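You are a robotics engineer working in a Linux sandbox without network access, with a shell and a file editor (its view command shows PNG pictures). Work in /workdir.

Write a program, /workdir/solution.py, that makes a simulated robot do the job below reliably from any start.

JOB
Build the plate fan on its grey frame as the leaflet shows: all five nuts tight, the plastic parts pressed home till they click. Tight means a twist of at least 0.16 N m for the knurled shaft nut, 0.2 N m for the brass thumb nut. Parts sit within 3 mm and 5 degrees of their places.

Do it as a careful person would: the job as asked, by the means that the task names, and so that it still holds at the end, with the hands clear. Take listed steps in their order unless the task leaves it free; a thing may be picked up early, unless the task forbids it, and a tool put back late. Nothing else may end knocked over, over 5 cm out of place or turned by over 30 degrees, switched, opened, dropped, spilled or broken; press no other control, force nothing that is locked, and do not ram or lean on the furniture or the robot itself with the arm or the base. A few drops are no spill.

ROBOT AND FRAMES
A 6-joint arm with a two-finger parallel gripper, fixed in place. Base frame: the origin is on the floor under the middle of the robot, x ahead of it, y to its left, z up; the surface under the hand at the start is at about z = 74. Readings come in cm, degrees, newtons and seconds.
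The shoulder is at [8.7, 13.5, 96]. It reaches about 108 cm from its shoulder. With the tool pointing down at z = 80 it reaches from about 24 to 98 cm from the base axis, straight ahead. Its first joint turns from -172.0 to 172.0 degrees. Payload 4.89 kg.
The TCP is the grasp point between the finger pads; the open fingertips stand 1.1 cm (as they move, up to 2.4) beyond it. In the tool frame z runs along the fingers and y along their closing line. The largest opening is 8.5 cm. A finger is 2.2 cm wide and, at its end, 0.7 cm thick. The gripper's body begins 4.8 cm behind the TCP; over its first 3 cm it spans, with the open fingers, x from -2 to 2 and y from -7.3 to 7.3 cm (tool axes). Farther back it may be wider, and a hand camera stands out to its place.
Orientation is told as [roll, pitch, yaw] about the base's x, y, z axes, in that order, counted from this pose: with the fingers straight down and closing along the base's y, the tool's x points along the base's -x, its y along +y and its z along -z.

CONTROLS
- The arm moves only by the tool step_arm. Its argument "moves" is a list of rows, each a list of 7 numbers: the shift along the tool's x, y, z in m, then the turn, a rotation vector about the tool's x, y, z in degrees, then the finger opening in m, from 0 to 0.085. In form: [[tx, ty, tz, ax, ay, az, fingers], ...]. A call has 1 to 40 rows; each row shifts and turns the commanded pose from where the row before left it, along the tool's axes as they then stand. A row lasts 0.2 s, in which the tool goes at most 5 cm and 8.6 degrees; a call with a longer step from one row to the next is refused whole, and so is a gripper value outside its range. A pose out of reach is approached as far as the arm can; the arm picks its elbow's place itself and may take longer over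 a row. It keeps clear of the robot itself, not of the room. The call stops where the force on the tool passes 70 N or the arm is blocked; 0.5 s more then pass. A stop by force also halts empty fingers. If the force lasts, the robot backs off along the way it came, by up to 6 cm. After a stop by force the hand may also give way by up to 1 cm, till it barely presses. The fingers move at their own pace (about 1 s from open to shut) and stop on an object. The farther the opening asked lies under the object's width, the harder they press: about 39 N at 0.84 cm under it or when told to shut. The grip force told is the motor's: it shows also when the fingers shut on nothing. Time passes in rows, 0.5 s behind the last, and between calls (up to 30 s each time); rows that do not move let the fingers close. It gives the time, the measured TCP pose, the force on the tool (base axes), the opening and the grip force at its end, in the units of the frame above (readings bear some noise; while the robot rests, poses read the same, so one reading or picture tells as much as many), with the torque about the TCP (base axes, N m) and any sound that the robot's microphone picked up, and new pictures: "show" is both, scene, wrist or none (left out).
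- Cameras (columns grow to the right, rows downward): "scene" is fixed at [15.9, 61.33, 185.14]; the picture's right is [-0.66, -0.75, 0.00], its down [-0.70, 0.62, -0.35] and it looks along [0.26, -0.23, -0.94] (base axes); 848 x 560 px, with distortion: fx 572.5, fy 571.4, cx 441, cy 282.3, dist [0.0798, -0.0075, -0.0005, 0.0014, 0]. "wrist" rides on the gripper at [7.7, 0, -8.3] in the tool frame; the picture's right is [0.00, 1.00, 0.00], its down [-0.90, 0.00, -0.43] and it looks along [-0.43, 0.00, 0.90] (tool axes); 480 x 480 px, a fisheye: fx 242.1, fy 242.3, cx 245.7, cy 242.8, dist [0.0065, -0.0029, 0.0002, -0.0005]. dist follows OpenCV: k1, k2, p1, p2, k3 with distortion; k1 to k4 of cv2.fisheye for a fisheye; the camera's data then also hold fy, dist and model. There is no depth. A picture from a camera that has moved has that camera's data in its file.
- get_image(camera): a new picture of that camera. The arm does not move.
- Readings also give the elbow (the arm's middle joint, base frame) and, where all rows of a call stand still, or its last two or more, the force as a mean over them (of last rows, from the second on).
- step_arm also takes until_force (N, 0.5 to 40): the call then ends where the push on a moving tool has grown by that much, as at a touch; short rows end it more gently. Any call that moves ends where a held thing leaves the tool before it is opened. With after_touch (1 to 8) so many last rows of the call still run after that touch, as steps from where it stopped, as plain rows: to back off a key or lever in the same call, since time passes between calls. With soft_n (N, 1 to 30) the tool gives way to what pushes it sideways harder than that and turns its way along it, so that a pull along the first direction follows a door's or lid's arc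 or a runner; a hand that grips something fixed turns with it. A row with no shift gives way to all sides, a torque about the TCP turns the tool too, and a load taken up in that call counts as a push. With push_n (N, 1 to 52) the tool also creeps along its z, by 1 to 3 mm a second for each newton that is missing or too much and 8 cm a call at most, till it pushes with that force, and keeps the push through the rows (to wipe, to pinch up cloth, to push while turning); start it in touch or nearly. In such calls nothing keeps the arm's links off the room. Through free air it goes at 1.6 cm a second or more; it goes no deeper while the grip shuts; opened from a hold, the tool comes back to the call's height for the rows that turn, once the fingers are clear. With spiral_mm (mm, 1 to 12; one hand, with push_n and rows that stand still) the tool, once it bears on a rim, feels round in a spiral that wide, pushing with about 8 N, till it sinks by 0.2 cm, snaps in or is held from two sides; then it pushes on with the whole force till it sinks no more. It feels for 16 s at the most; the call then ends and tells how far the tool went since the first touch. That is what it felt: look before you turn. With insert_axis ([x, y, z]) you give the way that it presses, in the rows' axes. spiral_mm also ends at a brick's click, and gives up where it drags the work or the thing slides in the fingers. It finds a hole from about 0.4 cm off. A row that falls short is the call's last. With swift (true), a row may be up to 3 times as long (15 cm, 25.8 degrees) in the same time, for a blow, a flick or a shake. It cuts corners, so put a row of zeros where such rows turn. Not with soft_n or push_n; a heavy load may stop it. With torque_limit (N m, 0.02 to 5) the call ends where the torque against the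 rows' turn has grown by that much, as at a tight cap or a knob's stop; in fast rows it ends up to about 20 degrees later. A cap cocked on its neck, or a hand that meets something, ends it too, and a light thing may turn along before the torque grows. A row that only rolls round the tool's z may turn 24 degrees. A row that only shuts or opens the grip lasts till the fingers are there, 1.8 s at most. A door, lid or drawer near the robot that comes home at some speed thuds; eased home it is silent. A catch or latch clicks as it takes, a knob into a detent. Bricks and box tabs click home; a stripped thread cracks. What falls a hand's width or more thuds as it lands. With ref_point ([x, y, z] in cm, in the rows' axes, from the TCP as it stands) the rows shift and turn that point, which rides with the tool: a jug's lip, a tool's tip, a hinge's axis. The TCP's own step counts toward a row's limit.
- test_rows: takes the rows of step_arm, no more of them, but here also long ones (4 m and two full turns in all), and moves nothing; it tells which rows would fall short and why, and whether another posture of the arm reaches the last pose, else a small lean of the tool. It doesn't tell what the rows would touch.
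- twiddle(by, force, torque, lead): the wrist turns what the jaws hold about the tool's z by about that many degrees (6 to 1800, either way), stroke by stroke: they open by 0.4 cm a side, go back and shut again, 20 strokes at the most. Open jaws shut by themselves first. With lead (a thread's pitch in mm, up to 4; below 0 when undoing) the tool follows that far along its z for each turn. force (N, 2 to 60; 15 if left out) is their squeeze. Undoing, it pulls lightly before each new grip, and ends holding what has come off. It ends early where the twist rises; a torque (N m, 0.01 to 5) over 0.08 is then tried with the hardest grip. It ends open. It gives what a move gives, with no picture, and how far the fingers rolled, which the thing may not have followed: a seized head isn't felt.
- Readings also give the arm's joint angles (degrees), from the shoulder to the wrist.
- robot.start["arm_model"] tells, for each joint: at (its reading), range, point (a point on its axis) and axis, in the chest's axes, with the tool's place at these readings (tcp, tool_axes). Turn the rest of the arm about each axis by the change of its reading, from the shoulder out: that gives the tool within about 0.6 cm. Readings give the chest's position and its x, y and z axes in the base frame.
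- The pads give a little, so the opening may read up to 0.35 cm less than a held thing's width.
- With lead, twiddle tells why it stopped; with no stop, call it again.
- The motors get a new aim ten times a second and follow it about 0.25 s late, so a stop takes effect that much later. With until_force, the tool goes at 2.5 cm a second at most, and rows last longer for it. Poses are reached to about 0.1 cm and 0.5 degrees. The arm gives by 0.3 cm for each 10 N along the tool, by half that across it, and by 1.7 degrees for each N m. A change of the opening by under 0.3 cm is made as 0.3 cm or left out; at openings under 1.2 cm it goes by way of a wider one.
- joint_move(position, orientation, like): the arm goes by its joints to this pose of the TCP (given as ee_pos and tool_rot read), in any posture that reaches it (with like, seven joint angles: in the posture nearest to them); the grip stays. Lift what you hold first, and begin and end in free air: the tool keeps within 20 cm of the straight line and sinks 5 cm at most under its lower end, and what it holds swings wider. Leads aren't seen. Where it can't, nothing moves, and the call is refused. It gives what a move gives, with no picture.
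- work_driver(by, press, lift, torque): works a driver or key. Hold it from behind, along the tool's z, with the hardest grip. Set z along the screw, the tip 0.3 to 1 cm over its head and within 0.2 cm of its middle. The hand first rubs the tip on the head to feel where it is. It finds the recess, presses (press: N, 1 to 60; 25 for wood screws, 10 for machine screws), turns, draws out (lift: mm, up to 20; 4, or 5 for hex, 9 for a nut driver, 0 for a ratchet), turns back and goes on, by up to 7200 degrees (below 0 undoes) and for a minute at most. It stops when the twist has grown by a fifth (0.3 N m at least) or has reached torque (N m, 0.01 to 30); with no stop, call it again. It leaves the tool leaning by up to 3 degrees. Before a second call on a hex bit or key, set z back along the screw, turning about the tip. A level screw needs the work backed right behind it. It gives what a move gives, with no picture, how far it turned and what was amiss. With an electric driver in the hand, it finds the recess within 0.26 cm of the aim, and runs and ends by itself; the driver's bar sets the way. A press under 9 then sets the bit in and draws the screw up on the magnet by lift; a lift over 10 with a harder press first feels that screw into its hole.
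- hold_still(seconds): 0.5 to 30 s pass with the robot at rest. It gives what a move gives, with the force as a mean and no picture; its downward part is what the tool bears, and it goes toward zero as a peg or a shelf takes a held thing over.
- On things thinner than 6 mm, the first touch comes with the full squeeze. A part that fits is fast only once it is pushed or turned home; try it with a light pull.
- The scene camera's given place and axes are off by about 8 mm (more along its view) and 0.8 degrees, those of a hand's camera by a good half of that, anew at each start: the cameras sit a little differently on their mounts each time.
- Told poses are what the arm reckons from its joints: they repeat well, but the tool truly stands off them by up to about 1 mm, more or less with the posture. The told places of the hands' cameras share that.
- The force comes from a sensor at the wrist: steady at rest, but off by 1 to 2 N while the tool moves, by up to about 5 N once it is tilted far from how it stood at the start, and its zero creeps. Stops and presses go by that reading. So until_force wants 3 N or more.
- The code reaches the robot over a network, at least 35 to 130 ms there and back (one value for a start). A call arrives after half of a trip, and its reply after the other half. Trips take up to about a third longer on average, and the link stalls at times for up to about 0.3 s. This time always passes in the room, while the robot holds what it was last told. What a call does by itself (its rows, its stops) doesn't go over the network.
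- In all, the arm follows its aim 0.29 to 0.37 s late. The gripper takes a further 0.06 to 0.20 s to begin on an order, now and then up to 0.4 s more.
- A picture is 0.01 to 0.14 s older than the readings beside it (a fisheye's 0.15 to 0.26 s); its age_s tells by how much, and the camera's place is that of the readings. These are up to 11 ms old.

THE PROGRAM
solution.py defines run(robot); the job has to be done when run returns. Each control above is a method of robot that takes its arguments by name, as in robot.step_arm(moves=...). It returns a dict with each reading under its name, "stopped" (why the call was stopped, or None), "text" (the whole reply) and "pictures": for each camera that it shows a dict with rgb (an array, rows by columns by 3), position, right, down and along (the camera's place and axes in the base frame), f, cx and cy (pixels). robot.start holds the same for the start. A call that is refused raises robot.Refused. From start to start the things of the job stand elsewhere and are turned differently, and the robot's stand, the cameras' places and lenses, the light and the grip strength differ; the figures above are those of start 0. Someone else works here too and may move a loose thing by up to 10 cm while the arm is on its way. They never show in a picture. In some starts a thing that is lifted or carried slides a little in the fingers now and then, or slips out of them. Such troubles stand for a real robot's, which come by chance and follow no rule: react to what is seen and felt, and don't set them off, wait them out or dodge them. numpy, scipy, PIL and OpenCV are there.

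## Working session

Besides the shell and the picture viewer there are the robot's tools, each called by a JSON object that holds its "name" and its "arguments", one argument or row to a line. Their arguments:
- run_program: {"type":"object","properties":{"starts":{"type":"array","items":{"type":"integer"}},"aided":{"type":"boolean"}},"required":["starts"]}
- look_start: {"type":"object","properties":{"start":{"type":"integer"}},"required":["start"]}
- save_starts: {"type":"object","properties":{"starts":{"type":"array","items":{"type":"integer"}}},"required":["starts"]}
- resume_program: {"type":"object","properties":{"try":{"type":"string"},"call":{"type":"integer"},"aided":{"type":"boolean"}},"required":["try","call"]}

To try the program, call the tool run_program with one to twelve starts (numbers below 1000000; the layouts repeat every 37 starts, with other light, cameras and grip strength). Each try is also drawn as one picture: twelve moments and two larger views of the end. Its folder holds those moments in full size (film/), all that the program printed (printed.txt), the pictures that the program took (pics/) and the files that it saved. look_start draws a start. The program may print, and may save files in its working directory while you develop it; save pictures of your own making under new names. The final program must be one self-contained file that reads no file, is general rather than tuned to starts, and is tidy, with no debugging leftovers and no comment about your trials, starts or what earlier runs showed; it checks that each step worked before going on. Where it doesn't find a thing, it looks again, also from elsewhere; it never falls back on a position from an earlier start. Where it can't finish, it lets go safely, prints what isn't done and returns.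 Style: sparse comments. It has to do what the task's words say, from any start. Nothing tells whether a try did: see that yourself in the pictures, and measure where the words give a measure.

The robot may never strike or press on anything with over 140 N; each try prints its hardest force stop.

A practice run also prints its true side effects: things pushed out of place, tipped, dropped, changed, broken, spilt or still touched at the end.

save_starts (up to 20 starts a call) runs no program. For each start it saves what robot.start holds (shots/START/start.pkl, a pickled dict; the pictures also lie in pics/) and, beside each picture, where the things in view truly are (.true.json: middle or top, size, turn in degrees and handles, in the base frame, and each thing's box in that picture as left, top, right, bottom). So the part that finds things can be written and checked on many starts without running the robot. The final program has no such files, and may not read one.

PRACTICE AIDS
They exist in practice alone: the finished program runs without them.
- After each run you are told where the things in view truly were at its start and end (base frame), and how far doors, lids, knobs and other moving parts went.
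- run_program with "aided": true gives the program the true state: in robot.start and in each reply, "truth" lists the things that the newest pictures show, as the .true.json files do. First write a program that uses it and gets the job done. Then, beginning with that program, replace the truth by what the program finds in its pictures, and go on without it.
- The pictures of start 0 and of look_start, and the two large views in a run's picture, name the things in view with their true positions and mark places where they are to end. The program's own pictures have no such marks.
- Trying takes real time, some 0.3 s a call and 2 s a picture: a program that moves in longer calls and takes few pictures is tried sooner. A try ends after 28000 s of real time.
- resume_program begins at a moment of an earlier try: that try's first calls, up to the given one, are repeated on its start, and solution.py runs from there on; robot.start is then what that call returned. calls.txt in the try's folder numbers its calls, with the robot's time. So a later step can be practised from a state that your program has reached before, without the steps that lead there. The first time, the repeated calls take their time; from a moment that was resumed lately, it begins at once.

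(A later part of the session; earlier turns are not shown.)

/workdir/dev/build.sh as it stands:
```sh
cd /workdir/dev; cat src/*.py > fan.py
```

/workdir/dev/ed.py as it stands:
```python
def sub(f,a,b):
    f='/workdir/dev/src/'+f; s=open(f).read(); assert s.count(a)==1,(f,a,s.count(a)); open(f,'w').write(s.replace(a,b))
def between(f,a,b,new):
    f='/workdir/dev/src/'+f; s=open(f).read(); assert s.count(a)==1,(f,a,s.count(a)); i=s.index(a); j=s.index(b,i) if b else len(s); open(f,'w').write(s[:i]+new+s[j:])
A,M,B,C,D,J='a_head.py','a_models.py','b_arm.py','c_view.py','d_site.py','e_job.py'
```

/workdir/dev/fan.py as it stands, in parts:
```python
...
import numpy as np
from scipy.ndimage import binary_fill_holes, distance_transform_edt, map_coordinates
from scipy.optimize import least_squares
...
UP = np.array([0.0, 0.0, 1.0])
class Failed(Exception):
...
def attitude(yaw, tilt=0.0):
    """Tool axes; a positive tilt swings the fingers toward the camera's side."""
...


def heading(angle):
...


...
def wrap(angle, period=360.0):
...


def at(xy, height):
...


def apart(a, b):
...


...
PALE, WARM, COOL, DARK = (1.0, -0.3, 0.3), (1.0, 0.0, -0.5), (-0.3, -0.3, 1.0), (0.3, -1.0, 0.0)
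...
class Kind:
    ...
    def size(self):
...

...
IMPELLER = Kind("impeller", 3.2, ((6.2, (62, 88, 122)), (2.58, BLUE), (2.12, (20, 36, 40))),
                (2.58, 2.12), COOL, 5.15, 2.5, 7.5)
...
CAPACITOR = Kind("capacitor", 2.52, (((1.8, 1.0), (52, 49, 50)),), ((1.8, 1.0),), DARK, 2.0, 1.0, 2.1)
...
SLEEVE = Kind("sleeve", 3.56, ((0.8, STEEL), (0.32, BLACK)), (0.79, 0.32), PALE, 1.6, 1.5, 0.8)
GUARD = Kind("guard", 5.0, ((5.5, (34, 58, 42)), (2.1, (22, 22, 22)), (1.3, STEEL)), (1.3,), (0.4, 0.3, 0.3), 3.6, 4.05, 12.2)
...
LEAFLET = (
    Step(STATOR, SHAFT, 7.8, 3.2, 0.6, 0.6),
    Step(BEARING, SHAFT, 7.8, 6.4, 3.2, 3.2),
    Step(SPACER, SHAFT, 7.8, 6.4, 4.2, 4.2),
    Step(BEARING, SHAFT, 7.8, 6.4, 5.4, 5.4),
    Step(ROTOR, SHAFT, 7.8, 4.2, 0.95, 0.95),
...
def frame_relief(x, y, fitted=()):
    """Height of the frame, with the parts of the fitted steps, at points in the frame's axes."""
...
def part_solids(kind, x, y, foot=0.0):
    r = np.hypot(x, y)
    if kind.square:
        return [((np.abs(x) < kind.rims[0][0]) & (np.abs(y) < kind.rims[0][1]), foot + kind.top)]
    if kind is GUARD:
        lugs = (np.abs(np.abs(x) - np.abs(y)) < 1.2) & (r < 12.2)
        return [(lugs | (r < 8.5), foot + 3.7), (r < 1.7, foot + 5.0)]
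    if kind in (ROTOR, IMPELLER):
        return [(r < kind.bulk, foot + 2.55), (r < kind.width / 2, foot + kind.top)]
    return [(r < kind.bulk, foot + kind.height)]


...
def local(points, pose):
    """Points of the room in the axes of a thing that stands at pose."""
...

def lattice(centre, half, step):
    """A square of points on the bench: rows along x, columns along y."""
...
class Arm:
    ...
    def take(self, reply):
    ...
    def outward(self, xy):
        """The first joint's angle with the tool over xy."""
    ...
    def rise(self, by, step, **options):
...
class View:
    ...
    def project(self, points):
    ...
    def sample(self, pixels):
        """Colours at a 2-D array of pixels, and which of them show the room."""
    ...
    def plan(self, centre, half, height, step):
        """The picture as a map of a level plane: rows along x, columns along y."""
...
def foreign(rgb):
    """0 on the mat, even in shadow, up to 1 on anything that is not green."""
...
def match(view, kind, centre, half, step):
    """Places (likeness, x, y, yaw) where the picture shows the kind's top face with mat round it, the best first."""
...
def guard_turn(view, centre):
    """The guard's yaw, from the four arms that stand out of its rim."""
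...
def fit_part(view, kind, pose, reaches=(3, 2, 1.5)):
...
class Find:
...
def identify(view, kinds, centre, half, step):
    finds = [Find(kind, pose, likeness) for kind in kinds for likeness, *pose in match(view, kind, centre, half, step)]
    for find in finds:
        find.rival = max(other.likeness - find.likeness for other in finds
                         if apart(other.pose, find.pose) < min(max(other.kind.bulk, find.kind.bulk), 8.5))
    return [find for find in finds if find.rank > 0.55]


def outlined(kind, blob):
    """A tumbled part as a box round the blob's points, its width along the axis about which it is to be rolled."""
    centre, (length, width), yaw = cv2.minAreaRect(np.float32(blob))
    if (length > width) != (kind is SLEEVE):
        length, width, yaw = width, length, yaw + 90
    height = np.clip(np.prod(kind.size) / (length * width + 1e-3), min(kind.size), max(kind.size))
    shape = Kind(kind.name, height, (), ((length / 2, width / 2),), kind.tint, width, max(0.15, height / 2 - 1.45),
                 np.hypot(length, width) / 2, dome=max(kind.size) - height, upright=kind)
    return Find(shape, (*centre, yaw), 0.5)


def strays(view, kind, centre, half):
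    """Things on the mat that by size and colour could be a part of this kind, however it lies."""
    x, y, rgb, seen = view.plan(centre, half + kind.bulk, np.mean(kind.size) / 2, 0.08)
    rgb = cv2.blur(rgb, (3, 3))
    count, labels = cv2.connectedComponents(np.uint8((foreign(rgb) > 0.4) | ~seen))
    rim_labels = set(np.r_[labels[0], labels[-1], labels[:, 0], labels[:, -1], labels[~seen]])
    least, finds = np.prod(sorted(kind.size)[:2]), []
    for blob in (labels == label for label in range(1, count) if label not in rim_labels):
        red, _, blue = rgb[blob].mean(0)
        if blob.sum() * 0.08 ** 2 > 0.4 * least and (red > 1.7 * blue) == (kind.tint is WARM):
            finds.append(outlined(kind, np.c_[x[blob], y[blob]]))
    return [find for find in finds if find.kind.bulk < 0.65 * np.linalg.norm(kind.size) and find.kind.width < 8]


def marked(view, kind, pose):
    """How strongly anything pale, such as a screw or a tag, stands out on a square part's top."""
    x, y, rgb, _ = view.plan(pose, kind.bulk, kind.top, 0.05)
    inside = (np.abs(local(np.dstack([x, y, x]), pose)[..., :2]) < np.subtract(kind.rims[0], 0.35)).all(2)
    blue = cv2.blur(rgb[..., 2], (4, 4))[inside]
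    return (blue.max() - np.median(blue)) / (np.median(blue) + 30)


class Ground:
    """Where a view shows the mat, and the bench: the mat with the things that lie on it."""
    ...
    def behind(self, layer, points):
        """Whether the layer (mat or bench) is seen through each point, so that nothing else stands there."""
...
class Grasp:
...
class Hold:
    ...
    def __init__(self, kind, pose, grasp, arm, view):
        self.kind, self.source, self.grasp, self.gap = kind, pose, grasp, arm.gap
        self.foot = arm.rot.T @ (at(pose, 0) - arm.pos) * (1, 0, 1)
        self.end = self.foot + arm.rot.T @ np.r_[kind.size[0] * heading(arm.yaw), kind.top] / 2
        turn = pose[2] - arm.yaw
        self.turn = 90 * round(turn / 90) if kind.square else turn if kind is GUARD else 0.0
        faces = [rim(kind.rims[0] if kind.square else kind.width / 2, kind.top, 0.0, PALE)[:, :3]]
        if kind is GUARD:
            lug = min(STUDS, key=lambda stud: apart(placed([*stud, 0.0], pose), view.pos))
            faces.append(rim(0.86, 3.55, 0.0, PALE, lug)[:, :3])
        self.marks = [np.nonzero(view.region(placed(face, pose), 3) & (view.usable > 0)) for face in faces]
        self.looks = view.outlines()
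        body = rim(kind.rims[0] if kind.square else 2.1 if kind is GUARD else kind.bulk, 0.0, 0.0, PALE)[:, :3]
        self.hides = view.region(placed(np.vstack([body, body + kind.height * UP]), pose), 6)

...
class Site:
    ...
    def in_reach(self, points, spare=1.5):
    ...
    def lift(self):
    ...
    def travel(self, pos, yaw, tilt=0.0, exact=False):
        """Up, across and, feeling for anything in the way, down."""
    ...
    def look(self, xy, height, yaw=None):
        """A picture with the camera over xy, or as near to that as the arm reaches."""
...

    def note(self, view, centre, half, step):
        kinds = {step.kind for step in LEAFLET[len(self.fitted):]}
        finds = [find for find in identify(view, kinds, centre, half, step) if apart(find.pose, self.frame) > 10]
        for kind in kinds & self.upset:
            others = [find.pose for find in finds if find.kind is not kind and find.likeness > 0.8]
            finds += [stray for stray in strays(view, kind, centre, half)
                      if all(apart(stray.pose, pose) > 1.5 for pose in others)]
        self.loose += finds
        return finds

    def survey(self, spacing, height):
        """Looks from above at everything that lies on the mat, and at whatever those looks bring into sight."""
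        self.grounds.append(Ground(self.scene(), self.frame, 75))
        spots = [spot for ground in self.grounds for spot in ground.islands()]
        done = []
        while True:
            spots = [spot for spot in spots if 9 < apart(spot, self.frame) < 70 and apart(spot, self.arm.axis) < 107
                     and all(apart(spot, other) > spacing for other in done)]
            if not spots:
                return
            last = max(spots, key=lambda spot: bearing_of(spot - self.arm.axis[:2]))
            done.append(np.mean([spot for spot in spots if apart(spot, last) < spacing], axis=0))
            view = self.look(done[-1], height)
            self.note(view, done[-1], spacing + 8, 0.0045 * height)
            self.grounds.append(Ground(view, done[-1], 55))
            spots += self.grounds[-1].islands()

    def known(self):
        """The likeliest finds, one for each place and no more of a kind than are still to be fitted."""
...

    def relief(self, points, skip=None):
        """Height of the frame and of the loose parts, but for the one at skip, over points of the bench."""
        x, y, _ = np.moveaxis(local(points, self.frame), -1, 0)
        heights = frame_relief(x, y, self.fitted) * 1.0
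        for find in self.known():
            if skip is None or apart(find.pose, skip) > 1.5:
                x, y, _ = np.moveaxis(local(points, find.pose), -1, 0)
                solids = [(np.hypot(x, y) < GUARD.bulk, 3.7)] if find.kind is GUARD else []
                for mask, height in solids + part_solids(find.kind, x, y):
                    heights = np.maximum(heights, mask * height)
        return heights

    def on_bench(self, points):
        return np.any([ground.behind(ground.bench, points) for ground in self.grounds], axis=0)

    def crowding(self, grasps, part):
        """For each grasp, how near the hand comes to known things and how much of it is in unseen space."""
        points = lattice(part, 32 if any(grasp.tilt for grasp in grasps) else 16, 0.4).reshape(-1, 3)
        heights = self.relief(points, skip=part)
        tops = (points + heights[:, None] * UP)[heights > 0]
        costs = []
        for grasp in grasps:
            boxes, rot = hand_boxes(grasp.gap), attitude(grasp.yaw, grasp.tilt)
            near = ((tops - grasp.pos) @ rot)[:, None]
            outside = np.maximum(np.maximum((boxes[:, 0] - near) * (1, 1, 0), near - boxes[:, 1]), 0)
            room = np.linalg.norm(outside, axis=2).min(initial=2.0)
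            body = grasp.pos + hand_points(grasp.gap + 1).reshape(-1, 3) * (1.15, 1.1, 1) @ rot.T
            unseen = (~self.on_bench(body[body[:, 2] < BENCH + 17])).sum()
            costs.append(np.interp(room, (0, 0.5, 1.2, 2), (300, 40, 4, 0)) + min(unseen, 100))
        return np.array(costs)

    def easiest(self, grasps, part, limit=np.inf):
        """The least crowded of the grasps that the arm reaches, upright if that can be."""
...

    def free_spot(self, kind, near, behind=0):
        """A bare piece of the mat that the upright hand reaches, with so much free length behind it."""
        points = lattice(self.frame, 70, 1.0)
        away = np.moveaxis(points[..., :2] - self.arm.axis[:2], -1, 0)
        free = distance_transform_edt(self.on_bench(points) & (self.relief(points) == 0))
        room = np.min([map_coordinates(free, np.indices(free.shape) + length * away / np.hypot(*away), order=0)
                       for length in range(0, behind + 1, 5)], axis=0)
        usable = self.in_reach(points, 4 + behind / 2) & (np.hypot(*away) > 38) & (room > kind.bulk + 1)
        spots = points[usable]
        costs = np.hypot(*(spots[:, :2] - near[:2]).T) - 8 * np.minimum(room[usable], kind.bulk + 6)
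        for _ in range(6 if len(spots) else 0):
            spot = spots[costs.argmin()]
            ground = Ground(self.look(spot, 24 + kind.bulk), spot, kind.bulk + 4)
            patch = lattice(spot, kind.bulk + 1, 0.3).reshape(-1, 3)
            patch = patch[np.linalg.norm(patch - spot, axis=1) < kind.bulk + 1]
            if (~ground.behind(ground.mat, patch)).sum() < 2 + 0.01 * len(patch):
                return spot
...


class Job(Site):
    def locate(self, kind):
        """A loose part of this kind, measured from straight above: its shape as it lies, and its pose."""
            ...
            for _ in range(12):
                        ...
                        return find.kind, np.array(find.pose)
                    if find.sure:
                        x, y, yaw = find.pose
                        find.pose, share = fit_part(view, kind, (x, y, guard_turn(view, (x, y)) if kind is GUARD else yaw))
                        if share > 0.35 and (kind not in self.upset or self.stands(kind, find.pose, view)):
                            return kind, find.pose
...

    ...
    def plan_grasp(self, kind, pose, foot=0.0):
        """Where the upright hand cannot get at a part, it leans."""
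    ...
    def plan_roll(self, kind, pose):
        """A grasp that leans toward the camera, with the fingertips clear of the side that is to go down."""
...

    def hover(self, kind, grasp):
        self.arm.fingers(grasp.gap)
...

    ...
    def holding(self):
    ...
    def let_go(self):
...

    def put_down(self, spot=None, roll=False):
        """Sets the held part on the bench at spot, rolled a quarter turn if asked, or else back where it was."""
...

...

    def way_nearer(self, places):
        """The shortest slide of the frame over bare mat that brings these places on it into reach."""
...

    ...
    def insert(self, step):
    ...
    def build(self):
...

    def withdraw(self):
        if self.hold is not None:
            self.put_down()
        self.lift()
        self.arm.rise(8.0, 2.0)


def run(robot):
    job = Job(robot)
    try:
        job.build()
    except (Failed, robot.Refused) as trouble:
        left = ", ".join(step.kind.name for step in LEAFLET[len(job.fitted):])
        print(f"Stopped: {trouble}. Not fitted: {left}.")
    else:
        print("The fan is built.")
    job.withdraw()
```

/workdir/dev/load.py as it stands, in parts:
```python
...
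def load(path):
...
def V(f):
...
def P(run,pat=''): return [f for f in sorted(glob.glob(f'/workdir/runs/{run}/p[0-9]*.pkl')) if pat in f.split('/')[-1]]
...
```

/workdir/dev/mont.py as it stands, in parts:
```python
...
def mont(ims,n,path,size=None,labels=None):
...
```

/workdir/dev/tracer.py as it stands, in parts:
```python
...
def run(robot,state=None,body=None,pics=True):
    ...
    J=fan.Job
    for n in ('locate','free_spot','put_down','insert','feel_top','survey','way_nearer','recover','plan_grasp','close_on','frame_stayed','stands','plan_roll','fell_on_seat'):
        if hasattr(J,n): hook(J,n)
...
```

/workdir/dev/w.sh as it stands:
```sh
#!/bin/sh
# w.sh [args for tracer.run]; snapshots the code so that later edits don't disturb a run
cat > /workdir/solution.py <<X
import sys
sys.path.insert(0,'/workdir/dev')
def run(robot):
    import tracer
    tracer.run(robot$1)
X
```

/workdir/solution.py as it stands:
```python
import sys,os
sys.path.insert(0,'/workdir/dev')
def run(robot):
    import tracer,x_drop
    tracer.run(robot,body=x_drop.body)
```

View /workdir/start0/pics/000_scene.png

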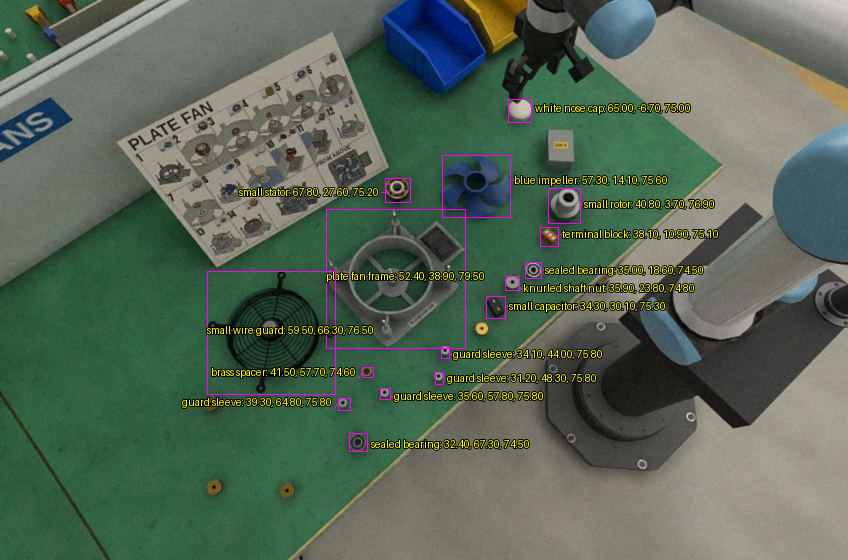

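```bash
cd /workdir/dev; rm -rf src_v3; cp -r src src_v3; cat > /tmp/e.py <<'EOF'
import sys; sys.path.insert(0,'/workdir/dev')
from ed import *
sub(C,"if (length > width) != (kind is SLEEVE):","if (length > width) != (kind is SLEEVE or max(length, width) > 7):")
between(C,"def strays(view, kind, centre, half):","def marked(",'''def strays(view, kind, centre, half, covered):
    """Things on the mat, outside the covered pixels, that by size and colour could be a part of this kind, however it lies."""
    points = lattice(centre, half + kind.bulk, 0.08) + np.mean(kind.size) / 2 * UP
    pixels = view.project(points).astype(np.float32)
    rgb, seen = view.sample(pixels)
    rgb = cv2.blur(rgb, (3, 3))
    things = np.uint8((foreign(rgb) > 0.4) & (cv2.remap(covered, pixels, None, cv2.INTER_NEAREST) == 0) | ~seen)
    count, labels = cv2.connectedComponents(cv2.morphologyEx(things, cv2.MORPH_OPEN, np.ones((3, 3), np.uint8)))
    cut_off = set(np.r_[labels[0], labels[-1], labels[:, 0], labels[:, -1], labels[~seen]])
    least, middle, most = sorted(kind.size)
    finds = []
    for blob in (labels == label for label in range(1, count) if label not in cut_off):
        red, _, blue = rgb[blob].mean(0)
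        if blob.sum() * 0.08 ** 2 > 0.4 * least * middle and (red > 1.7 * blue) == (kind.tint is WARM):
            find = outlined(kind, points[blob][:, :2])
            short, long = sorted(find.kind.size[:2])
            if 0.75 * least < short < 1.35 * middle + 0.3 and 0.75 * middle < long < 1.35 * most + 0.3 and find.kind.width < 8:
                finds.append(find)
    return finds


''')
between(D,"    def note(self, view","    def survey(",'''    def note(self, view, centre, half, step):
        kinds = {step.kind for step in LEAFLET[len(self.fitted):]}
        finds = [find for find in identify(view, kinds, centre, half, step) if apart(find.pose, self.frame) > 10]
        self.loose += finds
        for kind in kinds & self.upset:
            others = [find for find in self.known() if find.kind is not kind and not find.kind.upright]
            tumbled = strays(view, kind, centre, half, self.silhouettes(view, centre, half + 12, others))
            self.loose += tumbled
            finds += tumbled
        return finds

''')
between(D,"    def relief(self","    def on_bench(",'''    def relief(self, points, finds):
        """Height of the frame and of these loose parts over points of the bench."""
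        x, y, _ = np.moveaxis(local(points, self.frame), -1, 0)
        heights = frame_relief(x, y, self.fitted) * 1.0
        for find in finds:
            x, y, _ = np.moveaxis(local(points, find.pose), -1, 0)
            solids = [(np.hypot(x, y) < GUARD.bulk, 3.7)] if find.kind is GUARD else []
            for mask, height in solids + part_solids(find.kind, x, y):
                heights = np.maximum(heights, mask * height)
        return heights

    def silhouettes(self, view, centre, half, finds):
        """The pixels in which a view shows the frame or these loose parts."""
        points = lattice(centre, half, 0.15).reshape(-1, 3)
        heights = self.relief(points, finds)
        mask = np.zeros_like(view.usable)
        for level in np.arange(0.0, heights.max(), 0.2):
            cols, rows = np.clip(view.project(points[heights > level] + level * UP).round().astype(int), 0, len(mask) - 1).T
            mask[rows, cols] = 1
        return cv2.dilate(mask, np.ones((5, 5), np.uint8))

''')
sub(D,"heights = self.relief(points, skip=part)","heights = self.relief(points, [find for find in self.known() if apart(find.pose, part) > 1.5])")
between(D,"    def free_spot(",None,'''    def free_spots(self, kind, near):
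        """Places on the bench with room for the part and within the upright hand's reach, the best first."""
        points = lattice(self.frame, 70, 1.0)
        bench = self.on_bench(points)
        room = distance_transform_edt(bench & (self.relief(points, self.known()) == 0))
        out = np.linalg.norm(points[..., :2] - self.arm.axis[:2], axis=2)
        costs = (np.linalg.norm(points[..., :2] - near[:2], axis=2) + 2 * np.abs(out - np.clip(out, 52, 70))
                 - 8 * np.minimum(room, kind.bulk + 6) - 4 * np.minimum(distance_transform_edt(bench), 14))
        usable = self.in_reach(points, 4) & (out > 38) & (room > kind.bulk + 1)
        spots = points[usable][np.argsort(costs[usable])]
        while len(spots):
            yield spots[0]
            spots = spots[np.linalg.norm(spots - spots[0], axis=1) > 5]

    def is_bare(self, spot, radius):
        ground = Ground(self.look(spot, 23 + radius), spot, radius + 3)
        patch = lattice(spot, radius, 0.3).reshape(-1, 3)
        patch = patch[np.linalg.norm(patch - spot, axis=1) < radius]
        return (~ground.behind(ground.mat, patch)).sum() < 2 + 0.01 * len(patch)
''')
sub(A,"binary_fill_holes, distance_transform_edt, map_coordinates","binary_fill_holes, distance_transform_edt")
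sub(C,'''        self.end = self.foot + arm.rot.T @ np.r_[kind.size[0] * heading(arm.yaw), kind.top] / 2
''','')
sub(J,'''    def hover(self''','''    def plan_set_down(self, kind, pose, grasp, roll):
        """Where and how a part so taken goes back on the bench: rolled a quarter turn, or else where it is easier to take."""
        foot = at(pose, 0) + roll * np.r_[kind.size[0] * heading(grasp.yaw), kind.top] / 2
        foot = attitude(grasp.yaw, grasp.tilt).T @ (foot - grasp.pos)
        tilt, turn = grasp.tilt + 90 * roll, pose[2] - grasp.yaw
        for spot in self.free_spots(kind, pose):
            out = self.arm.outward(spot)
            yaws = out + (np.arange(-60, 61, 15) if roll else np.arange(-165, 166, 15))
            to_roll = kind.upright and not roll
            if to_roll:
                yaws = yaws[np.abs(wrap(yaws + turn - out, 180)) < 35]
            down = self.easiest([Grasp(spot - attitude(yaw, tilt) @ foot, yaw, tilt, grasp.width) for yaw in yaws], spot, 100)
            if down and (not to_roll or self.plan_roll(kind, np.r_[spot[:2], down.yaw + turn])) and self.is_bare(spot, kind.bulk + 1):
                return down
        raise Failed(f"no room was found to set the {kind.name} down")

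    def hover(self''')
between(J,"    def put_down(","    def way_nearer(",'''    def put_down(self, grasp=None):
        """Sets the held part on the bench, by default back where it was."""
        hold, grasp = self.hold, grasp or self.hold.grasp
        if self.holding() and self.travel(grasp.pos + 2.5 * UP, grasp.yaw, grasp.tilt):
            self.arm.rise(-3.0, 0.15, until_force=4)
        kind = hold.kind.upright or hold.kind
        self.upset.add(kind)
        self.loose += [Find(kind, (*xy[:2], 0.0), 1.0) for xy in [self.arm.pos] + [hold.source] * (not self.holding())]
        self.let_go()
        self.lift()

    def pick(self, kind):
        """A tumbled part is first rolled upright, and a far one set down where the upright hand gets at it."""
        for _ in range(14):
            shape, pose = self.locate(kind)
            roll = self.plan_roll(shape, pose) if shape.upright else None
            grasp = roll or self.plan_grasp(shape, pose)
            down = self.plan_set_down(shape, pose, grasp, grasp is roll) if grasp.tilt or shape.upright else None
            if not self.grasp(shape, pose, grasp):
                self.upset.add(kind)
            elif down is None:
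                return
            else:
                self.put_down(down)
        raise Failed(f"the {kind.name} could not be picked up")

''')
sub(J,"                    if find.sure:\n","                    if find.sure or kind in self.upset and not find.rival:\n")
between(J,"    def withdraw(self):",None,'''    def withdraw(self):
        try:
            if self.hold is not None:
                self.put_down()
            self.lift()
            self.arm.rise(8.0, 2.0)
        except self.robot.Refused as trouble:
            print(f"The hand could not be drawn back: {trouble}")


def run(robot):
    job = Job(robot)
    try:
        job.build()
    except Exception as trouble:
        left = ", ".join(step.kind.name for step in LEAFLET[len(job.fitted):])
        print(f"Stopped: {trouble}. Not fitted: {left}.")
    else:
        print("The fan is built.")
    job.withdraw()
''')
EOF
python3 /tmp/e.py && sh build.sh && python3 -m pyflakes fan.py; sed -i "s/'locate','free_spot',/'locate','plan_set_down','is_bare',/" tracer.py; cat t6.py; grep -H RESULT ../runs/021*/events.txt | grep FAILED | cut -c1-140
```

```text
from load import *
import re,sys
K={q.kind.name:q.kind for q in LEAFLET}
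ims=[];lab=[]
for d in sorted(glob.glob('/workdir/runs/021*')):
    L=open(d+'/events.txt').read().split('\n'); last=0
    for l in L:
        if 'RESULT' in l:
            n=int(l.split()[0]); m=re.match(r'\d+ RESULT (.*) FAILED',l)
            if m:
                name=m[1]; key={'thumb nut':'thumb'}.get(name,name)
                drop=[int(q.split()[0]) for q in L if re.match(r'\d+ put_down ->',q) and last+8<int(q.split()[0])<n][0]
                D=[(int(f.split('/')[-1][1:5]),f,pickle.load(open(f,'rb'))) for f in P(d.split('/')[-1])]
                old=[q['centre'] for k,f,e in D if k<drop-8 for q in e['truth'] if key in q['name']]
                c=[(apart(q['centre'],e['cam']['position'])+.02*(k-drop),k,f,q) for k,f,e in D if drop<k<=n and 'grasp' not in f and 'stands' not in f for q in e['truth'] if key in q['name'] and (min([apart(q['centre'],o) for o in old] or [9])>1)]
                if c:
                    _,k,f,q=min(c,key=lambda z:z[0]); v=V(f); x,y,rgb,s=v.plan(q['centre'],9,1.0,0.06); ims.append(rgb.clip(0,255)); lab.append(f"{d[-2:]} {name} {k} t{q['tilt']}")
                    print(d[-2:],name,drop,k,q['centre'],q['tilt'],[(g.kind.name,round(g.likeness,2),round(g.rival,2)) for g in identify(v,set(K.values()),q['centre'],3,.1)],[np.round(g.kind.size[:2],1) for g in strays(v,K[name],q['centre'],13) if apart(g.pose,q['centre'])<3])
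                else: print(d[-2:],name,drop,'never in truth')
            last=n
mont(ims,4,'/workdir/a.png',300,lab)
../runs/021_start74/events.txt:756 RESULT shaft nut FAILED no shaft nut was found
../runs/021_start75/events.txt:527 RESULT nose cap FAILED the nose cap could not be picked up
../runs/021_start76/events.txt:323 RESULT cover FAILED no cover was found
../runs/021_start78/events.txt:578 RESULT rotor FAILED no rotor was found
../runs/021_start79/events.txt:833 RESULT thumb nut FAILED the thumb nut could not be picked up
../runs/021_start80/events.txt:614 RESULT bearing FAILED the bearing could not be picked up
../runs/021_start81/events.txt:479 RESULT cover FAILED no cover was found
../runs/021_start82/events.txt:580 RESULT capacitor FAILED no capacitor was found
python3.13: No module named pyflakes
```

```bash
cd /workdir/dev; cat > t7.py <<'EOF'
from load import *
import sys,collections
KEY={'thumb nut':'thumb','nose cap':'nose cap','guard':'wire guard','sleeve':'sleeve'}
K={q.kind.name:q.kind for q in LEAFLET}
def site(v):
    s=Job.__new__(Job); s.frame=v.d['frame']; s.fitted=list(LEAFLET[:v.d['n']]); s.loose=[]; s.upset=set(); return s
hit=collections.Counter(); fp=collections.Counter(); seen=set(); t0=time.time(); n=0
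for d in sorted(glob.glob('/workdir/runs/021*')):
    for f in P(d.split('/')[-1],'locate'):
        D=pickle.load(open(f,'rb'))
        for q in D['truth'] or []:
            ks=[k for k in K.values() if KEY.get(k.name,k.name) in q['name']]
            if not ks or q['tilt']<20 or apart(q['centre'],D['cam']['position'])>2.5: continue
            k=ks[0]; key=(d,k.name,round(q['centre'][0]),round(q['centre'][1]))
            if key in seen: continue
            seen.add(key); v=V(f); s=site(v); s.upset={k}
            fs=s.note(v,v.pos,13,0.1); n+=1
            st=[g for g in fs if g.kind.upright]
            ok=[g for g in st if apart(g.pose,q['centre'])<1.5]
            print(d[-2:],f[-16:-11],k.name,q['tilt'],[np.round(g.kind.size,1).tolist() for g in ok],'others',[np.round((*g.pose[:2],*g.kind.size[:2]),1).tolist() for g in st if g not in ok])
print((time.time()-t0)/n)
EOF
python3 t7.py
```

```text
74 p0087 stator 90 [[2.9, 5.4, 5.2]] others []
74 p0110 stator 90 [[2.9, 5.1, 5.2]] others []
74 p0248 sleeve 90 [[3.7, 1.6, 3.6]] others [[34.5, 43.4, 1.8, 1.8], [36.0, 58.1, 3.0, 1.8]]
74 p0372 shaft nut 90 [[1.7, 2.7, 2.8]] others []
74 p0397 shaft nut 90 [[1.7, 2.8, 2.8]] others []
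74 p0418 shaft nut 90 [] others []
74 p0442 shaft nut 180 [[2.6, 2.7, 2.8]] others []
75 p0174 nose cap 25 [[2.2, 5.2, 5.2]] others []
77 p0146 stator 90 [[2.9, 5.2, 5.2]] others []
77 p0171 stator 90 [[2.9, 5.2, 5.2]] others []
77 p0196 stator 90 [[2.8, 5.0, 5.2]] others []
77 p0269 sleeve 90 [[3.8, 1.5, 3.6]] others []
77 p0347 capacitor 131 [[3.2, 3.9, 3.6]] others []
77 p0387 capacitor 90 [[2.9, 3.7, 3.6]] others []
78 p0208 rotor 180 [[7.0, 6.9, 6.2]] others []
79 p0103 sleeve 90 [[3.8, 1.8, 3.6]] others []
79 p0156 sleeve 90 [[3.8, 1.5, 3.6]] others []
79 p0177 sleeve 90 [[3.8, 1.5, 3.6]] others []
79 p0201 sleeve 90 [[3.7, 1.5, 3.6]] others []
79 p0282 bearing 180 [[3.1, 3.2, 3.2]] others [[30.9, 32.5, 1.6, 3.9]]
79 p0457 thumb nut 51 [[2.2, 2.2, 2.4]] others []
79 p0668 thumb nut 52 [[2.2, 2.2, 2.4]] others [[33.9, 53.7, 2.6, 2.6]]
80 p0109 sleeve 90 [[3.8, 1.5, 3.6]] others [[64.6, 10.7, 1.9, 1.8], [69.5, -4.3, 1.9, 1.8]]
80 p0135 sleeve 180 [[1.8, 1.8, 3.6]] others []
80 p0191 bearing 180 [] others []
81 p0064 sleeve 90 [] others []
81 p0088 sleeve 90 [[3.8, 1.6, 3.6]] others [[20.1, 78.2, 3.7, 1.8]]
81 p0165 capacitor 90 [] others []
81 p0198 capacitor 90 [[2.9, 3.7, 3.6]] others []
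81 p0291 cover 180 [[8.4, 5.9, 7.8]] others []
84 p0054 sleeve 90 [[3.7, 1.5, 3.6]] others []
84 p0078 sleeve 180 [[1.8, 1.8, 3.6]] others []
84 p0139 sleeve 90 [[3.8, 1.6, 3.6]] others []
84 p0403 stator 90 [[2.9, 5.1, 5.2]] others []
84 p0424 stator 180 [[5.0, 5.1, 5.2]] others []
4.88187381199428
```

```bash
cd /workdir/dev; cat > t8.py <<'EOF'
from load import *
K={q.kind.name:q.kind for q in LEAFLET}
ims=[];lab=[]
for r,p,name in (('74','0418','shaft nut'),('74','0442','shaft nut'),('81','0064','sleeve'),('81','0165','capacitor'),('79','0668','thumb'),('81','0291','cover'),('78','0208','rotor'),('75','0174','nose cap')):
    v=V(f'/workdir/runs/021_start{r}/p{p}_locate.pkl'); q=min([q for q in v.d['truth'] if name in q['name']],key=lambda q:apart(q['centre'],v.pos))
    x,y,rgb,s=v.plan(q['centre'],7,1.0,0.05); ims.append(rgb.clip(0,255)); lab.append(f'{r} {p} {name}')
    print(r,p,q['centre'],[(g.kind.name,round(g.likeness,2),round(g.rival,2)) for g in identify(v,set(K.values()),q['centre'],3,.1)])
mont(ims,4,'/workdir/a.png',280,lab)
EOF
python3 t8.py; sed -n '/^418 /,/^756 /p' ../runs/021_start74/events.txt | cut -c1-130 | head -30
```

```text
74 0418 [42.5, -10.9, 75.4] [('sleeve', 0.78, 0.0)]
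74 0442 [48.3, -16.0, 74.7] [('bearing', 0.8, 0.11), ('shaft nut', 0.91, 0.0)]
81 0064 [40.3, 72.7, 74.8] [('capacitor', 0.72, 0.0)]
81 0165 [26.3, 79.7, 75.0] [('capacitor', 0.79, 0.0)]
79 0668 [31.7, 61.6, 75.1] [('thumb nut', 0.73, 0.0)]
81 0291 [76.4, 24.2, 75.9] [('cover', 0.68, 0.0), ('guard', 0.66, 0.02), ('rotor', 0.68, 0.0), ('rotor', 0.67, 0.01)]
78 0208 [61.4, 5.1, 76.9] [('capacitor', 0.62, 0.0), ('rotor', 0.78, 0.0)]
75 0174 [68.4, 5.6, 76.0] [('nose cap', 0.83, 0.0)]
418 locate shaft nut -> (shaft nut~(1.68 2.48)2.80 (42.68 -10.96 90.00)) 
419 plan_roll shaft nut~(1.68 2.48)2.80 (42.68 -10.96 90.00) -> G((42.68 -9.51 2.76) 270.00 -30 2.48) 
421 free_spot shaft nut~(1.68 2.48)2.80 (42.68 -10.96 90.00) 30 -> (48.40 -16.00 74.00) 
431 close_on G((42.68 -9.51 2.76) 270.00 -30 2.48) 0.80 -> True 
433 grasp shaft nut~(1.68 2.48)2.80 (42.68 -10.96 90.00) G((42.68 -9.51 2.76) 270.00 -30 2.48) -> True gap 2.75 yaw -90 tilt -30 (
440 put_down (48.40 -16.00 74.00) True -> None 
442 fit_part shaft nut d(-0.03 0.00 0.00) 0.98
443 plan_grasp shaft nut (48.37 -16.10 0.00) -> G((48.37 -16.10 2.66) 280.00 0 2.70) 
450 feel_top shaft nut -0.50 -> -0.45 
450 stands shaft nut (48.37 -16.10 0.00) view -> False 
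475 survey 16 36 -> None 
477 fit_part shaft nut d(0.03 0.01 0.00) 0.95
478 plan_grasp shaft nut (48.41 -16.11 0.00) -> G((48.41 -16.11 2.66) 320.00 0 2.70) 
488 feel_top shaft nut -0.50 -> -0.51 
488 stands shaft nut (48.41 -16.11 0.00) view -> False 
504 locate shaft nut -> (shaft nut~(1.70 5.09)1.50 (52.58 73.38 45.00)) 
504 plan_roll shaft nut~(1.70 5.09)1.50 (52.58 73.38 45.00) -> None 
505 plan_grasp shaft nut~(1.70 5.09)1.50 (52.58 73.38 45.00) -> G((52.58 73.38 2.21) 45.00 0 5.09) 
507 free_spot shaft nut~(1.70 5.09)1.50 (52.58 73.38 45.00) 0 -> (42.40 77.00 74.00) 
514 close_on G((52.58 73.38 2.21) 45.00 0 5.09) 0.80 -> False 
514 grasp shaft nut~(1.70 5.09)1.50 (52.58 73.38 45.00) G((52.58 73.38 2.21) 45.00 0 5.09) -> False gap 6.72 yaw 45 tilt 0 
521 locate shaft nut -> (shaft nut~(2.00 5.10)1.50 (52.40 59.52 142.59)) 
521 plan_roll shaft nut~(2.00 5.10)1.50 (52.40 59.52 142.59) -> None 
522 plan_grasp shaft nut~(2.00 5.10)1.50 (52.40 59.52 142.59) -> G((52.40 59.52 2.55) 412.59 0 2.00) 
524 free_spot shaft nut~(2.00 5.10)1.50 (52.40 59.52 142.59) 0 -> (40.40 74.00 74.00) 
533 close_on G((52.40 59.52 2.55) 412.59 0 2.00) 0.80 -> False 
533 grasp shaft nut~(2.00 5.10)1.50 (52.40 59.52 142.59) G((52.40 59.52 2.55) 412.59 0 2.00) -> False gap 3.65 yaw 53 tilt 0 
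561 survey 16 36 -> None 
563 fit_part shaft nut d(0.02 0.02 0.00) 0.92
564 plan_grasp shaft nut (48.38 -16.13 0.00) -> G((48.38 -16.13 2.66) 320.00 0 2.70) 
```

View /workdir/a.png

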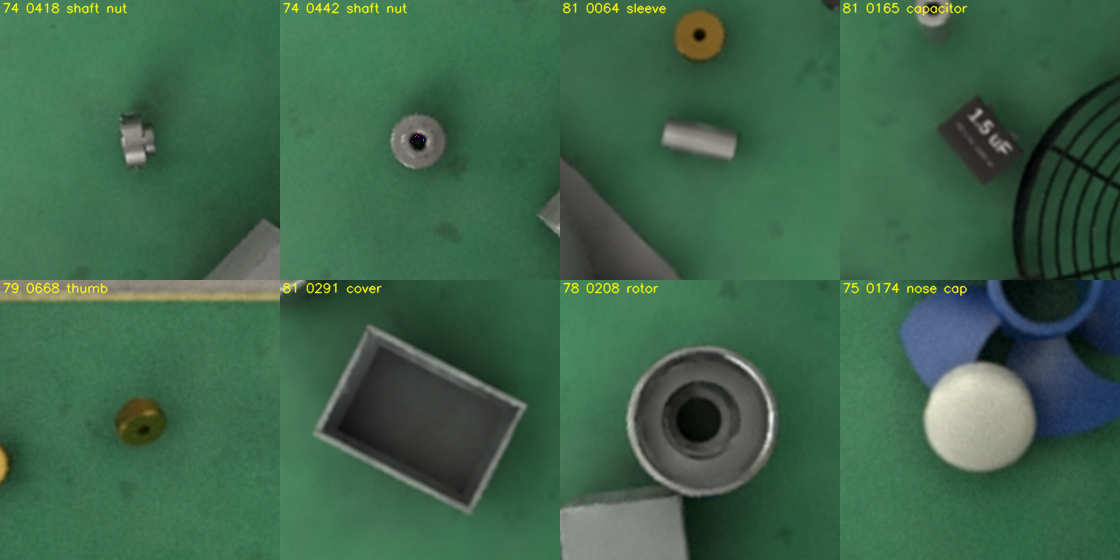

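```bash
cd /workdir/dev; cat > t9.py <<'EOF'
from load import *
out=[]
for d in sorted(glob.glob('/workdir/runs/018*')):
    r=[]
    for f in P(d.split('/')[-1],'survey')[:14]+P(d.split('/')[-1],'locate')[:14]:
        D=pickle.load(open(f,'rb'))
        qs=[q for q in D['truth'] or [] if 'wire guard' in q['name']]
        if not qs or D['n']>15: continue
        q=qs[0]; dist=apart(q['centre'],D['cam']['position'])
        if dist>(24 if 'survey' in f else 13): continue
        v=V(f); m=match(v,GUARD,q['centre'],3,0.16 if 'survey' in f else .1)
        if m:
            yaw=q.get('turn',q.get('yaw'))
            r.append((round(dist),round(m[0][0],2),round(apart(m[0][1:3],q['centre']),1),round(float(wrap(guard_turn(v,m[0][1:3])-yaw,90)),1)))
    print(d[-2:],r)
print(q)
EOF
python3 t9.py
```

```text
37 [(19, 0.8, 0.2, 0.0), (5, 0.93, 0.0, 0.0), (13, 0.83, 0.5, 0.5), (12, 0.91, 0.3, 0.5)]
38 [(22, 0.86, 0.4, 0.0), (7, 0.91, 0.2, 0.0), (2, 0.92, 0.0, 0.0)]
39 [(23, 0.86, 0.7, 2.5), (13, 0.83, 0.0, 0.0), (7, 0.91, 0.2, 0.0)]
40 [(3, 0.92, 0.2, 0.0), (22, 0.9, 0.2, 0.0)]
41 [(22, 0.88, 0.5, 0.0), (17, 0.89, 0.6, 0.0), (4, 0.93, 0.2, 0.5), (23, 0.88, 0.4, 0.5), (24, 0.74, 1.1, -5.0), (5, 0.88, 0.2, 0.0), (20, 0.89, 0.4, 0.0)]
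42 [(5, 0.93, 0.2, 0.5), (19, 0.89, 0.4, 0.5)]
45 [(15, 0.89, 0.5, 0.0), (24, 0.87, 0.8, -1.5), (11, 0.81, 0.5, 0.0), (13, 0.91, 0.2, 0.0)]
46 [(20, 0.79, 0.7, 2.0), (7, 0.88, 0.0, -0.5), (10, 0.87, 0.4, -0.5), (12, 0.81, 0.7, 2.0), (20, 0.78, 0.7, -0.5), (6, 0.89, 0.0, -0.5), (11, 0.88, 0.4, -0.5), (12, 0.83, 0.4, 0.0)]
47 [(3, 0.88, 0.0, 0.5), (12, 0.84, 0.5, -0.5), (12, 0.88, 0.5, 1.0)]
48 [(23, 0.81, 0.7, 1.5), (23, 0.87, 0.2, 0.0), (3, 0.93, 0.0, 0.0), (7, 0.88, 0.2, 0.0)]
t6 [(19, 0.81, 0.5, 1.0), (6, 0.84, 0.2, -0.5), (14, 0.9, 0.5, 0.0), (20, 0.82, 0.6, 1.5), (6, 0.87, 0.2, -0.5)]
t7 [(16, 0.91, 0.3, -0.5), (5, 0.93, 0.2, -0.5), (15, 0.92, 0.2, 0.0)]
{'name': 'small wire guard', 'centre': [30.9, 89.9, 76.5], 'size': [17.8, 17.8, 5.0], 'yaw': -31.0, 'tilt': 0, 'foot_top_z': [74.0, 79.0]}
```

```bash
cd /workdir/dev; cat > /tmp/e.py <<'EOF'
import sys; sys.path.insert(0,'/workdir/dev')
from ed import *
sub(C,'''    finds = [Find(kind, pose, likeness) for kind in kinds for likeness, *pose in match(view, kind, centre, half, step)]
''','''    finds = [Find(kind, (x, y, guard_turn(view, (x, y)) if kind is GUARD else yaw), likeness)
             for kind in kinds for likeness, x, y, yaw in match(view, kind, centre, half, step)]
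''')
sub(J,'''                        x, y, yaw = find.pose
                        find.pose, share = fit_part(view, kind, (x, y, guard_turn(view, (x, y)) if kind is GUARD else yaw))
''','''                        find.pose, share = fit_part(view, kind, find.pose)
''')
sub(D,'''            solids = [(np.hypot(x, y) < GUARD.bulk, 3.7)] if find.kind is GUARD else []
            for mask, height in solids + part_solids(find.kind, x, y):
''','''            for mask, height in part_solids(find.kind, x, y):
''')
sub(M,"lugs = (np.abs(np.abs(x) - np.abs(y)) < 1.2) & (r < 12.2)\n        return [(lugs | (r < 8.5), foot + 3.7)","lugs = (np.abs(np.abs(x) - np.abs(y)) < 1.6) & (r < 12.5)\n        return [(lugs | (r < 8.7), foot + 3.7)")
sub(D,"if find.kind is not kind and not find.kind.upright]","if find.kind is not kind and (find.likeness > 0.8 or find.kind is GUARD)]")
sub(C,'''        red, _, blue = rgb[blob].mean(0)
        if blob.sum() * 0.08 ** 2 > 0.4 * least * middle and (red > 1.7 * blue) == (kind.tint is WARM):
''','''        red, green, blue = rgb[blob].mean(0)
        coloured = (red > 1.7 * blue) == (kind.tint is WARM) and (red + green > 80 or kind is CAPACITOR)
        if coloured and blob.sum() * 0.08 ** 2 > 0.4 * least * middle:
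''')
EOF
python3 /tmp/e.py && sh build.sh && python3 t7.py | grep -E "\[\] others|others \[\[|^[0-9.]+$"; cat > t10.py <<'EOF'
from load import *
import collections
K={q.kind.name:q.kind for q in LEAFLET}
c=collections.Counter(); n=0
for d in sorted(glob.glob('/workdir/runs/018*'))[::2]:
    for f in P(d.split('/')[-1],'locate')[:12:3]:
        v=V(f); s=Job.__new__(Job); s.frame=v.d['frame']; s.fitted=list(LEAFLET[:v.d['n']]); s.loose=[]; s.upset=set(K.values())-{GUARD,IMPELLER}
        fs=s.note(v,v.pos,13,0.1); n+=1
        for g in fs:
            if g.kind.upright:
                q=min(v.d['truth'] or [dict(centre=(0,0),name='?')],key=lambda q:apart(q['centre'],g.pose))
                nm=q['name'] if apart(q['centre'],g.pose)<2 else 'none'
                if g.kind.name.split()[0] not in nm: print(d[-2:],f[-16:-11],g.kind.name,np.round((*g.pose[:2],*g.kind.size[:2]),1),nm,round(apart(g.pose,v.pos)))
print(n)
EOF
python3 t10.py
```

```text
74 p0248 sleeve 90 [[3.7, 1.6, 3.6]] others [[34.5, 43.4, 1.8, 1.8], [36.0, 58.1, 3.0, 1.8]]
77 p0347 capacitor 131 [] others []
79 p0282 bearing 180 [[3.1, 3.2, 3.2]] others [[29.9, 32.2, 3.6, 4.3]]
79 p0668 thumb nut 52 [[2.2, 2.2, 2.4]] others [[33.9, 53.7, 2.6, 2.6]]
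80 p0109 sleeve 90 [[3.8, 1.5, 3.6]] others [[64.6, 10.7, 1.9, 1.8], [69.5, -4.3, 1.9, 1.8]]
80 p0191 bearing 180 [] others []
81 p0088 sleeve 90 [[3.8, 1.6, 3.6]] others [[20.1, 78.2, 3.7, 1.8]]
5.291120474679129
39 p0044 thumb nut [29.  13.4  1.9  2. ] brass spacer 14
39 p0044 rotor [47.9 -6.9  5.   5.4] white nose cap 14
39 p0044 terminal block [29.1 13.4  1.8  2.1] brass spacer 14
39 p0044 cover [47.9 -6.9  5.1  5.4] white nose cap 14
41 p0042 thumb nut [47.4 17.7  2.   2. ] brass spacer 14
41 p0042 rotor [40.9 -2.9  4.9  5.4] white nose cap 13
41 p0042 stator [41.1 -3.3  5.1  5.5] white nose cap 14
41 p0042 terminal block [47.3 17.6  1.9  2.1] brass spacer 14
41 p0042 cover [41.  -2.9  5.   5.4] white nose cap 13
41 p0135 thumb nut [35.1 40.9  2.6  2.6] none 15
41 p0135 thumb nut [37.1 31.8  2.6  2.6] none 7
41 p0135 thumb nut [38.9 27.1  2.6  2.6] none 6
41 p0135 terminal block [35.1 40.9  2.6  2.6] none 15
45 p0118 thumb nut [48.9 74.2  2.5  2.7] none 10
45 p0118 terminal block [51.2 53.   2.6  2.7] none 16
45 p0208 cover [43.7  6.   5.   5.3] white nose cap 12
45 p0318 thumb nut [51.2 53.2  2.6  2.6] none 7
45 p0318 capacitor [41.6 59.5  1.8  3.8] guard sleeve 14
45 p0318 capacitor [57.5 53.6  3.   4.7] none 11
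47 p0151 thumb nut [34.8 49.8  2.6  2.7] none 13
47 p0151 thumb nut [39.1 67.7  2.6  2.6] none 14
47 p0151 terminal block [39.1 67.6  2.6  2.7] none 14
t6 p0138 nose cap [53.3 -9.5  2.1  4.7] small capacitor 13
24
```

```bash
cd /workdir/dev; cat > t8.py <<'EOF'
from load import *
K={q.kind.name:q.kind for q in LEAFLET}
v=V('/workdir/runs/021_start77/p0347_locate.pkl'); s=Job.__new__(Job); s.frame=v.d['frame']; s.fitted=[]; s.loose=[]; s.upset=set()
fs=s.note(v,v.pos,13,0.1); print([(g.kind.name,np.round(g.pose,1).tolist(),round(g.likeness,2),round(g.rival,2)) for g in s.known()])
m=s.silhouettes(v,v.pos,25,[f for f in s.known() if f.kind is not CAPACITOR and (f.likeness>.8 or f.kind is GUARD)])
im=v.rgb.clip(0,255).astype('u1'); im[m>0]=im[m>0]//2+np.array([90,0,0],'u1'); cv2.imwrite('/workdir/a.png',cv2.resize(im[...,::-1],None,fx=1.6,fy=1.6))
EOF
python3 t8.py
```

```text
[('sleeve', [33.7, 37.7, 0.0], 0.89, 0.0), ('shaft nut', [37.5, 31.7, 0.0], 0.77, 0.0), ('capacitor', [41.0, 31.5, 72.0], 0.76, 0.0)]
```

```bash
cd /workdir/dev; cat > /tmp/e.py <<'EOF'
import sys; sys.path.insert(0,'/workdir/dev')
from ed import *
sub(D,"if find.kind is not kind and (find.likeness > 0.8 or find.kind is GUARD)]","if find.kind is not kind and not find.kind.upright]")
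EOF
python3 /tmp/e.py && sh build.sh && sh w.sh && cat ../solution.py; python3 - <<'EOF'
import ast,builtins
src=open('/workdir/dev/fan.py').read(); t=ast.parse(src)
import fan
names={n.id for n in ast.walk(t) if isinstance(n,ast.Name) and isinstance(n.ctx,ast.Load)}
stored={n.id for n in ast.walk(t) if isinstance(n,ast.Name) and isinstance(n.ctx,ast.Store)}|{a.arg for n in ast.walk(t) if isinstance(n,ast.arguments) for a in n.args+([n.kwarg] if n.kwarg else [])}|{n.name for n in ast.walk(t) if isinstance(n,(ast.FunctionDef,ast.ExceptHandler))}
print(names-stored-set(dir(fan))-set(dir(builtins)))
EOF
df -h /workdir | tail -1; du -sh /workdir/runs
```

```text
import sys
sys.path.insert(0,'/workdir/dev')
def run(robot):
    import tracer
    tracer.run(robot)
set()
/dev/vda        252G  7.2G   74G   9% /
5.8G	/workdir/runs
```

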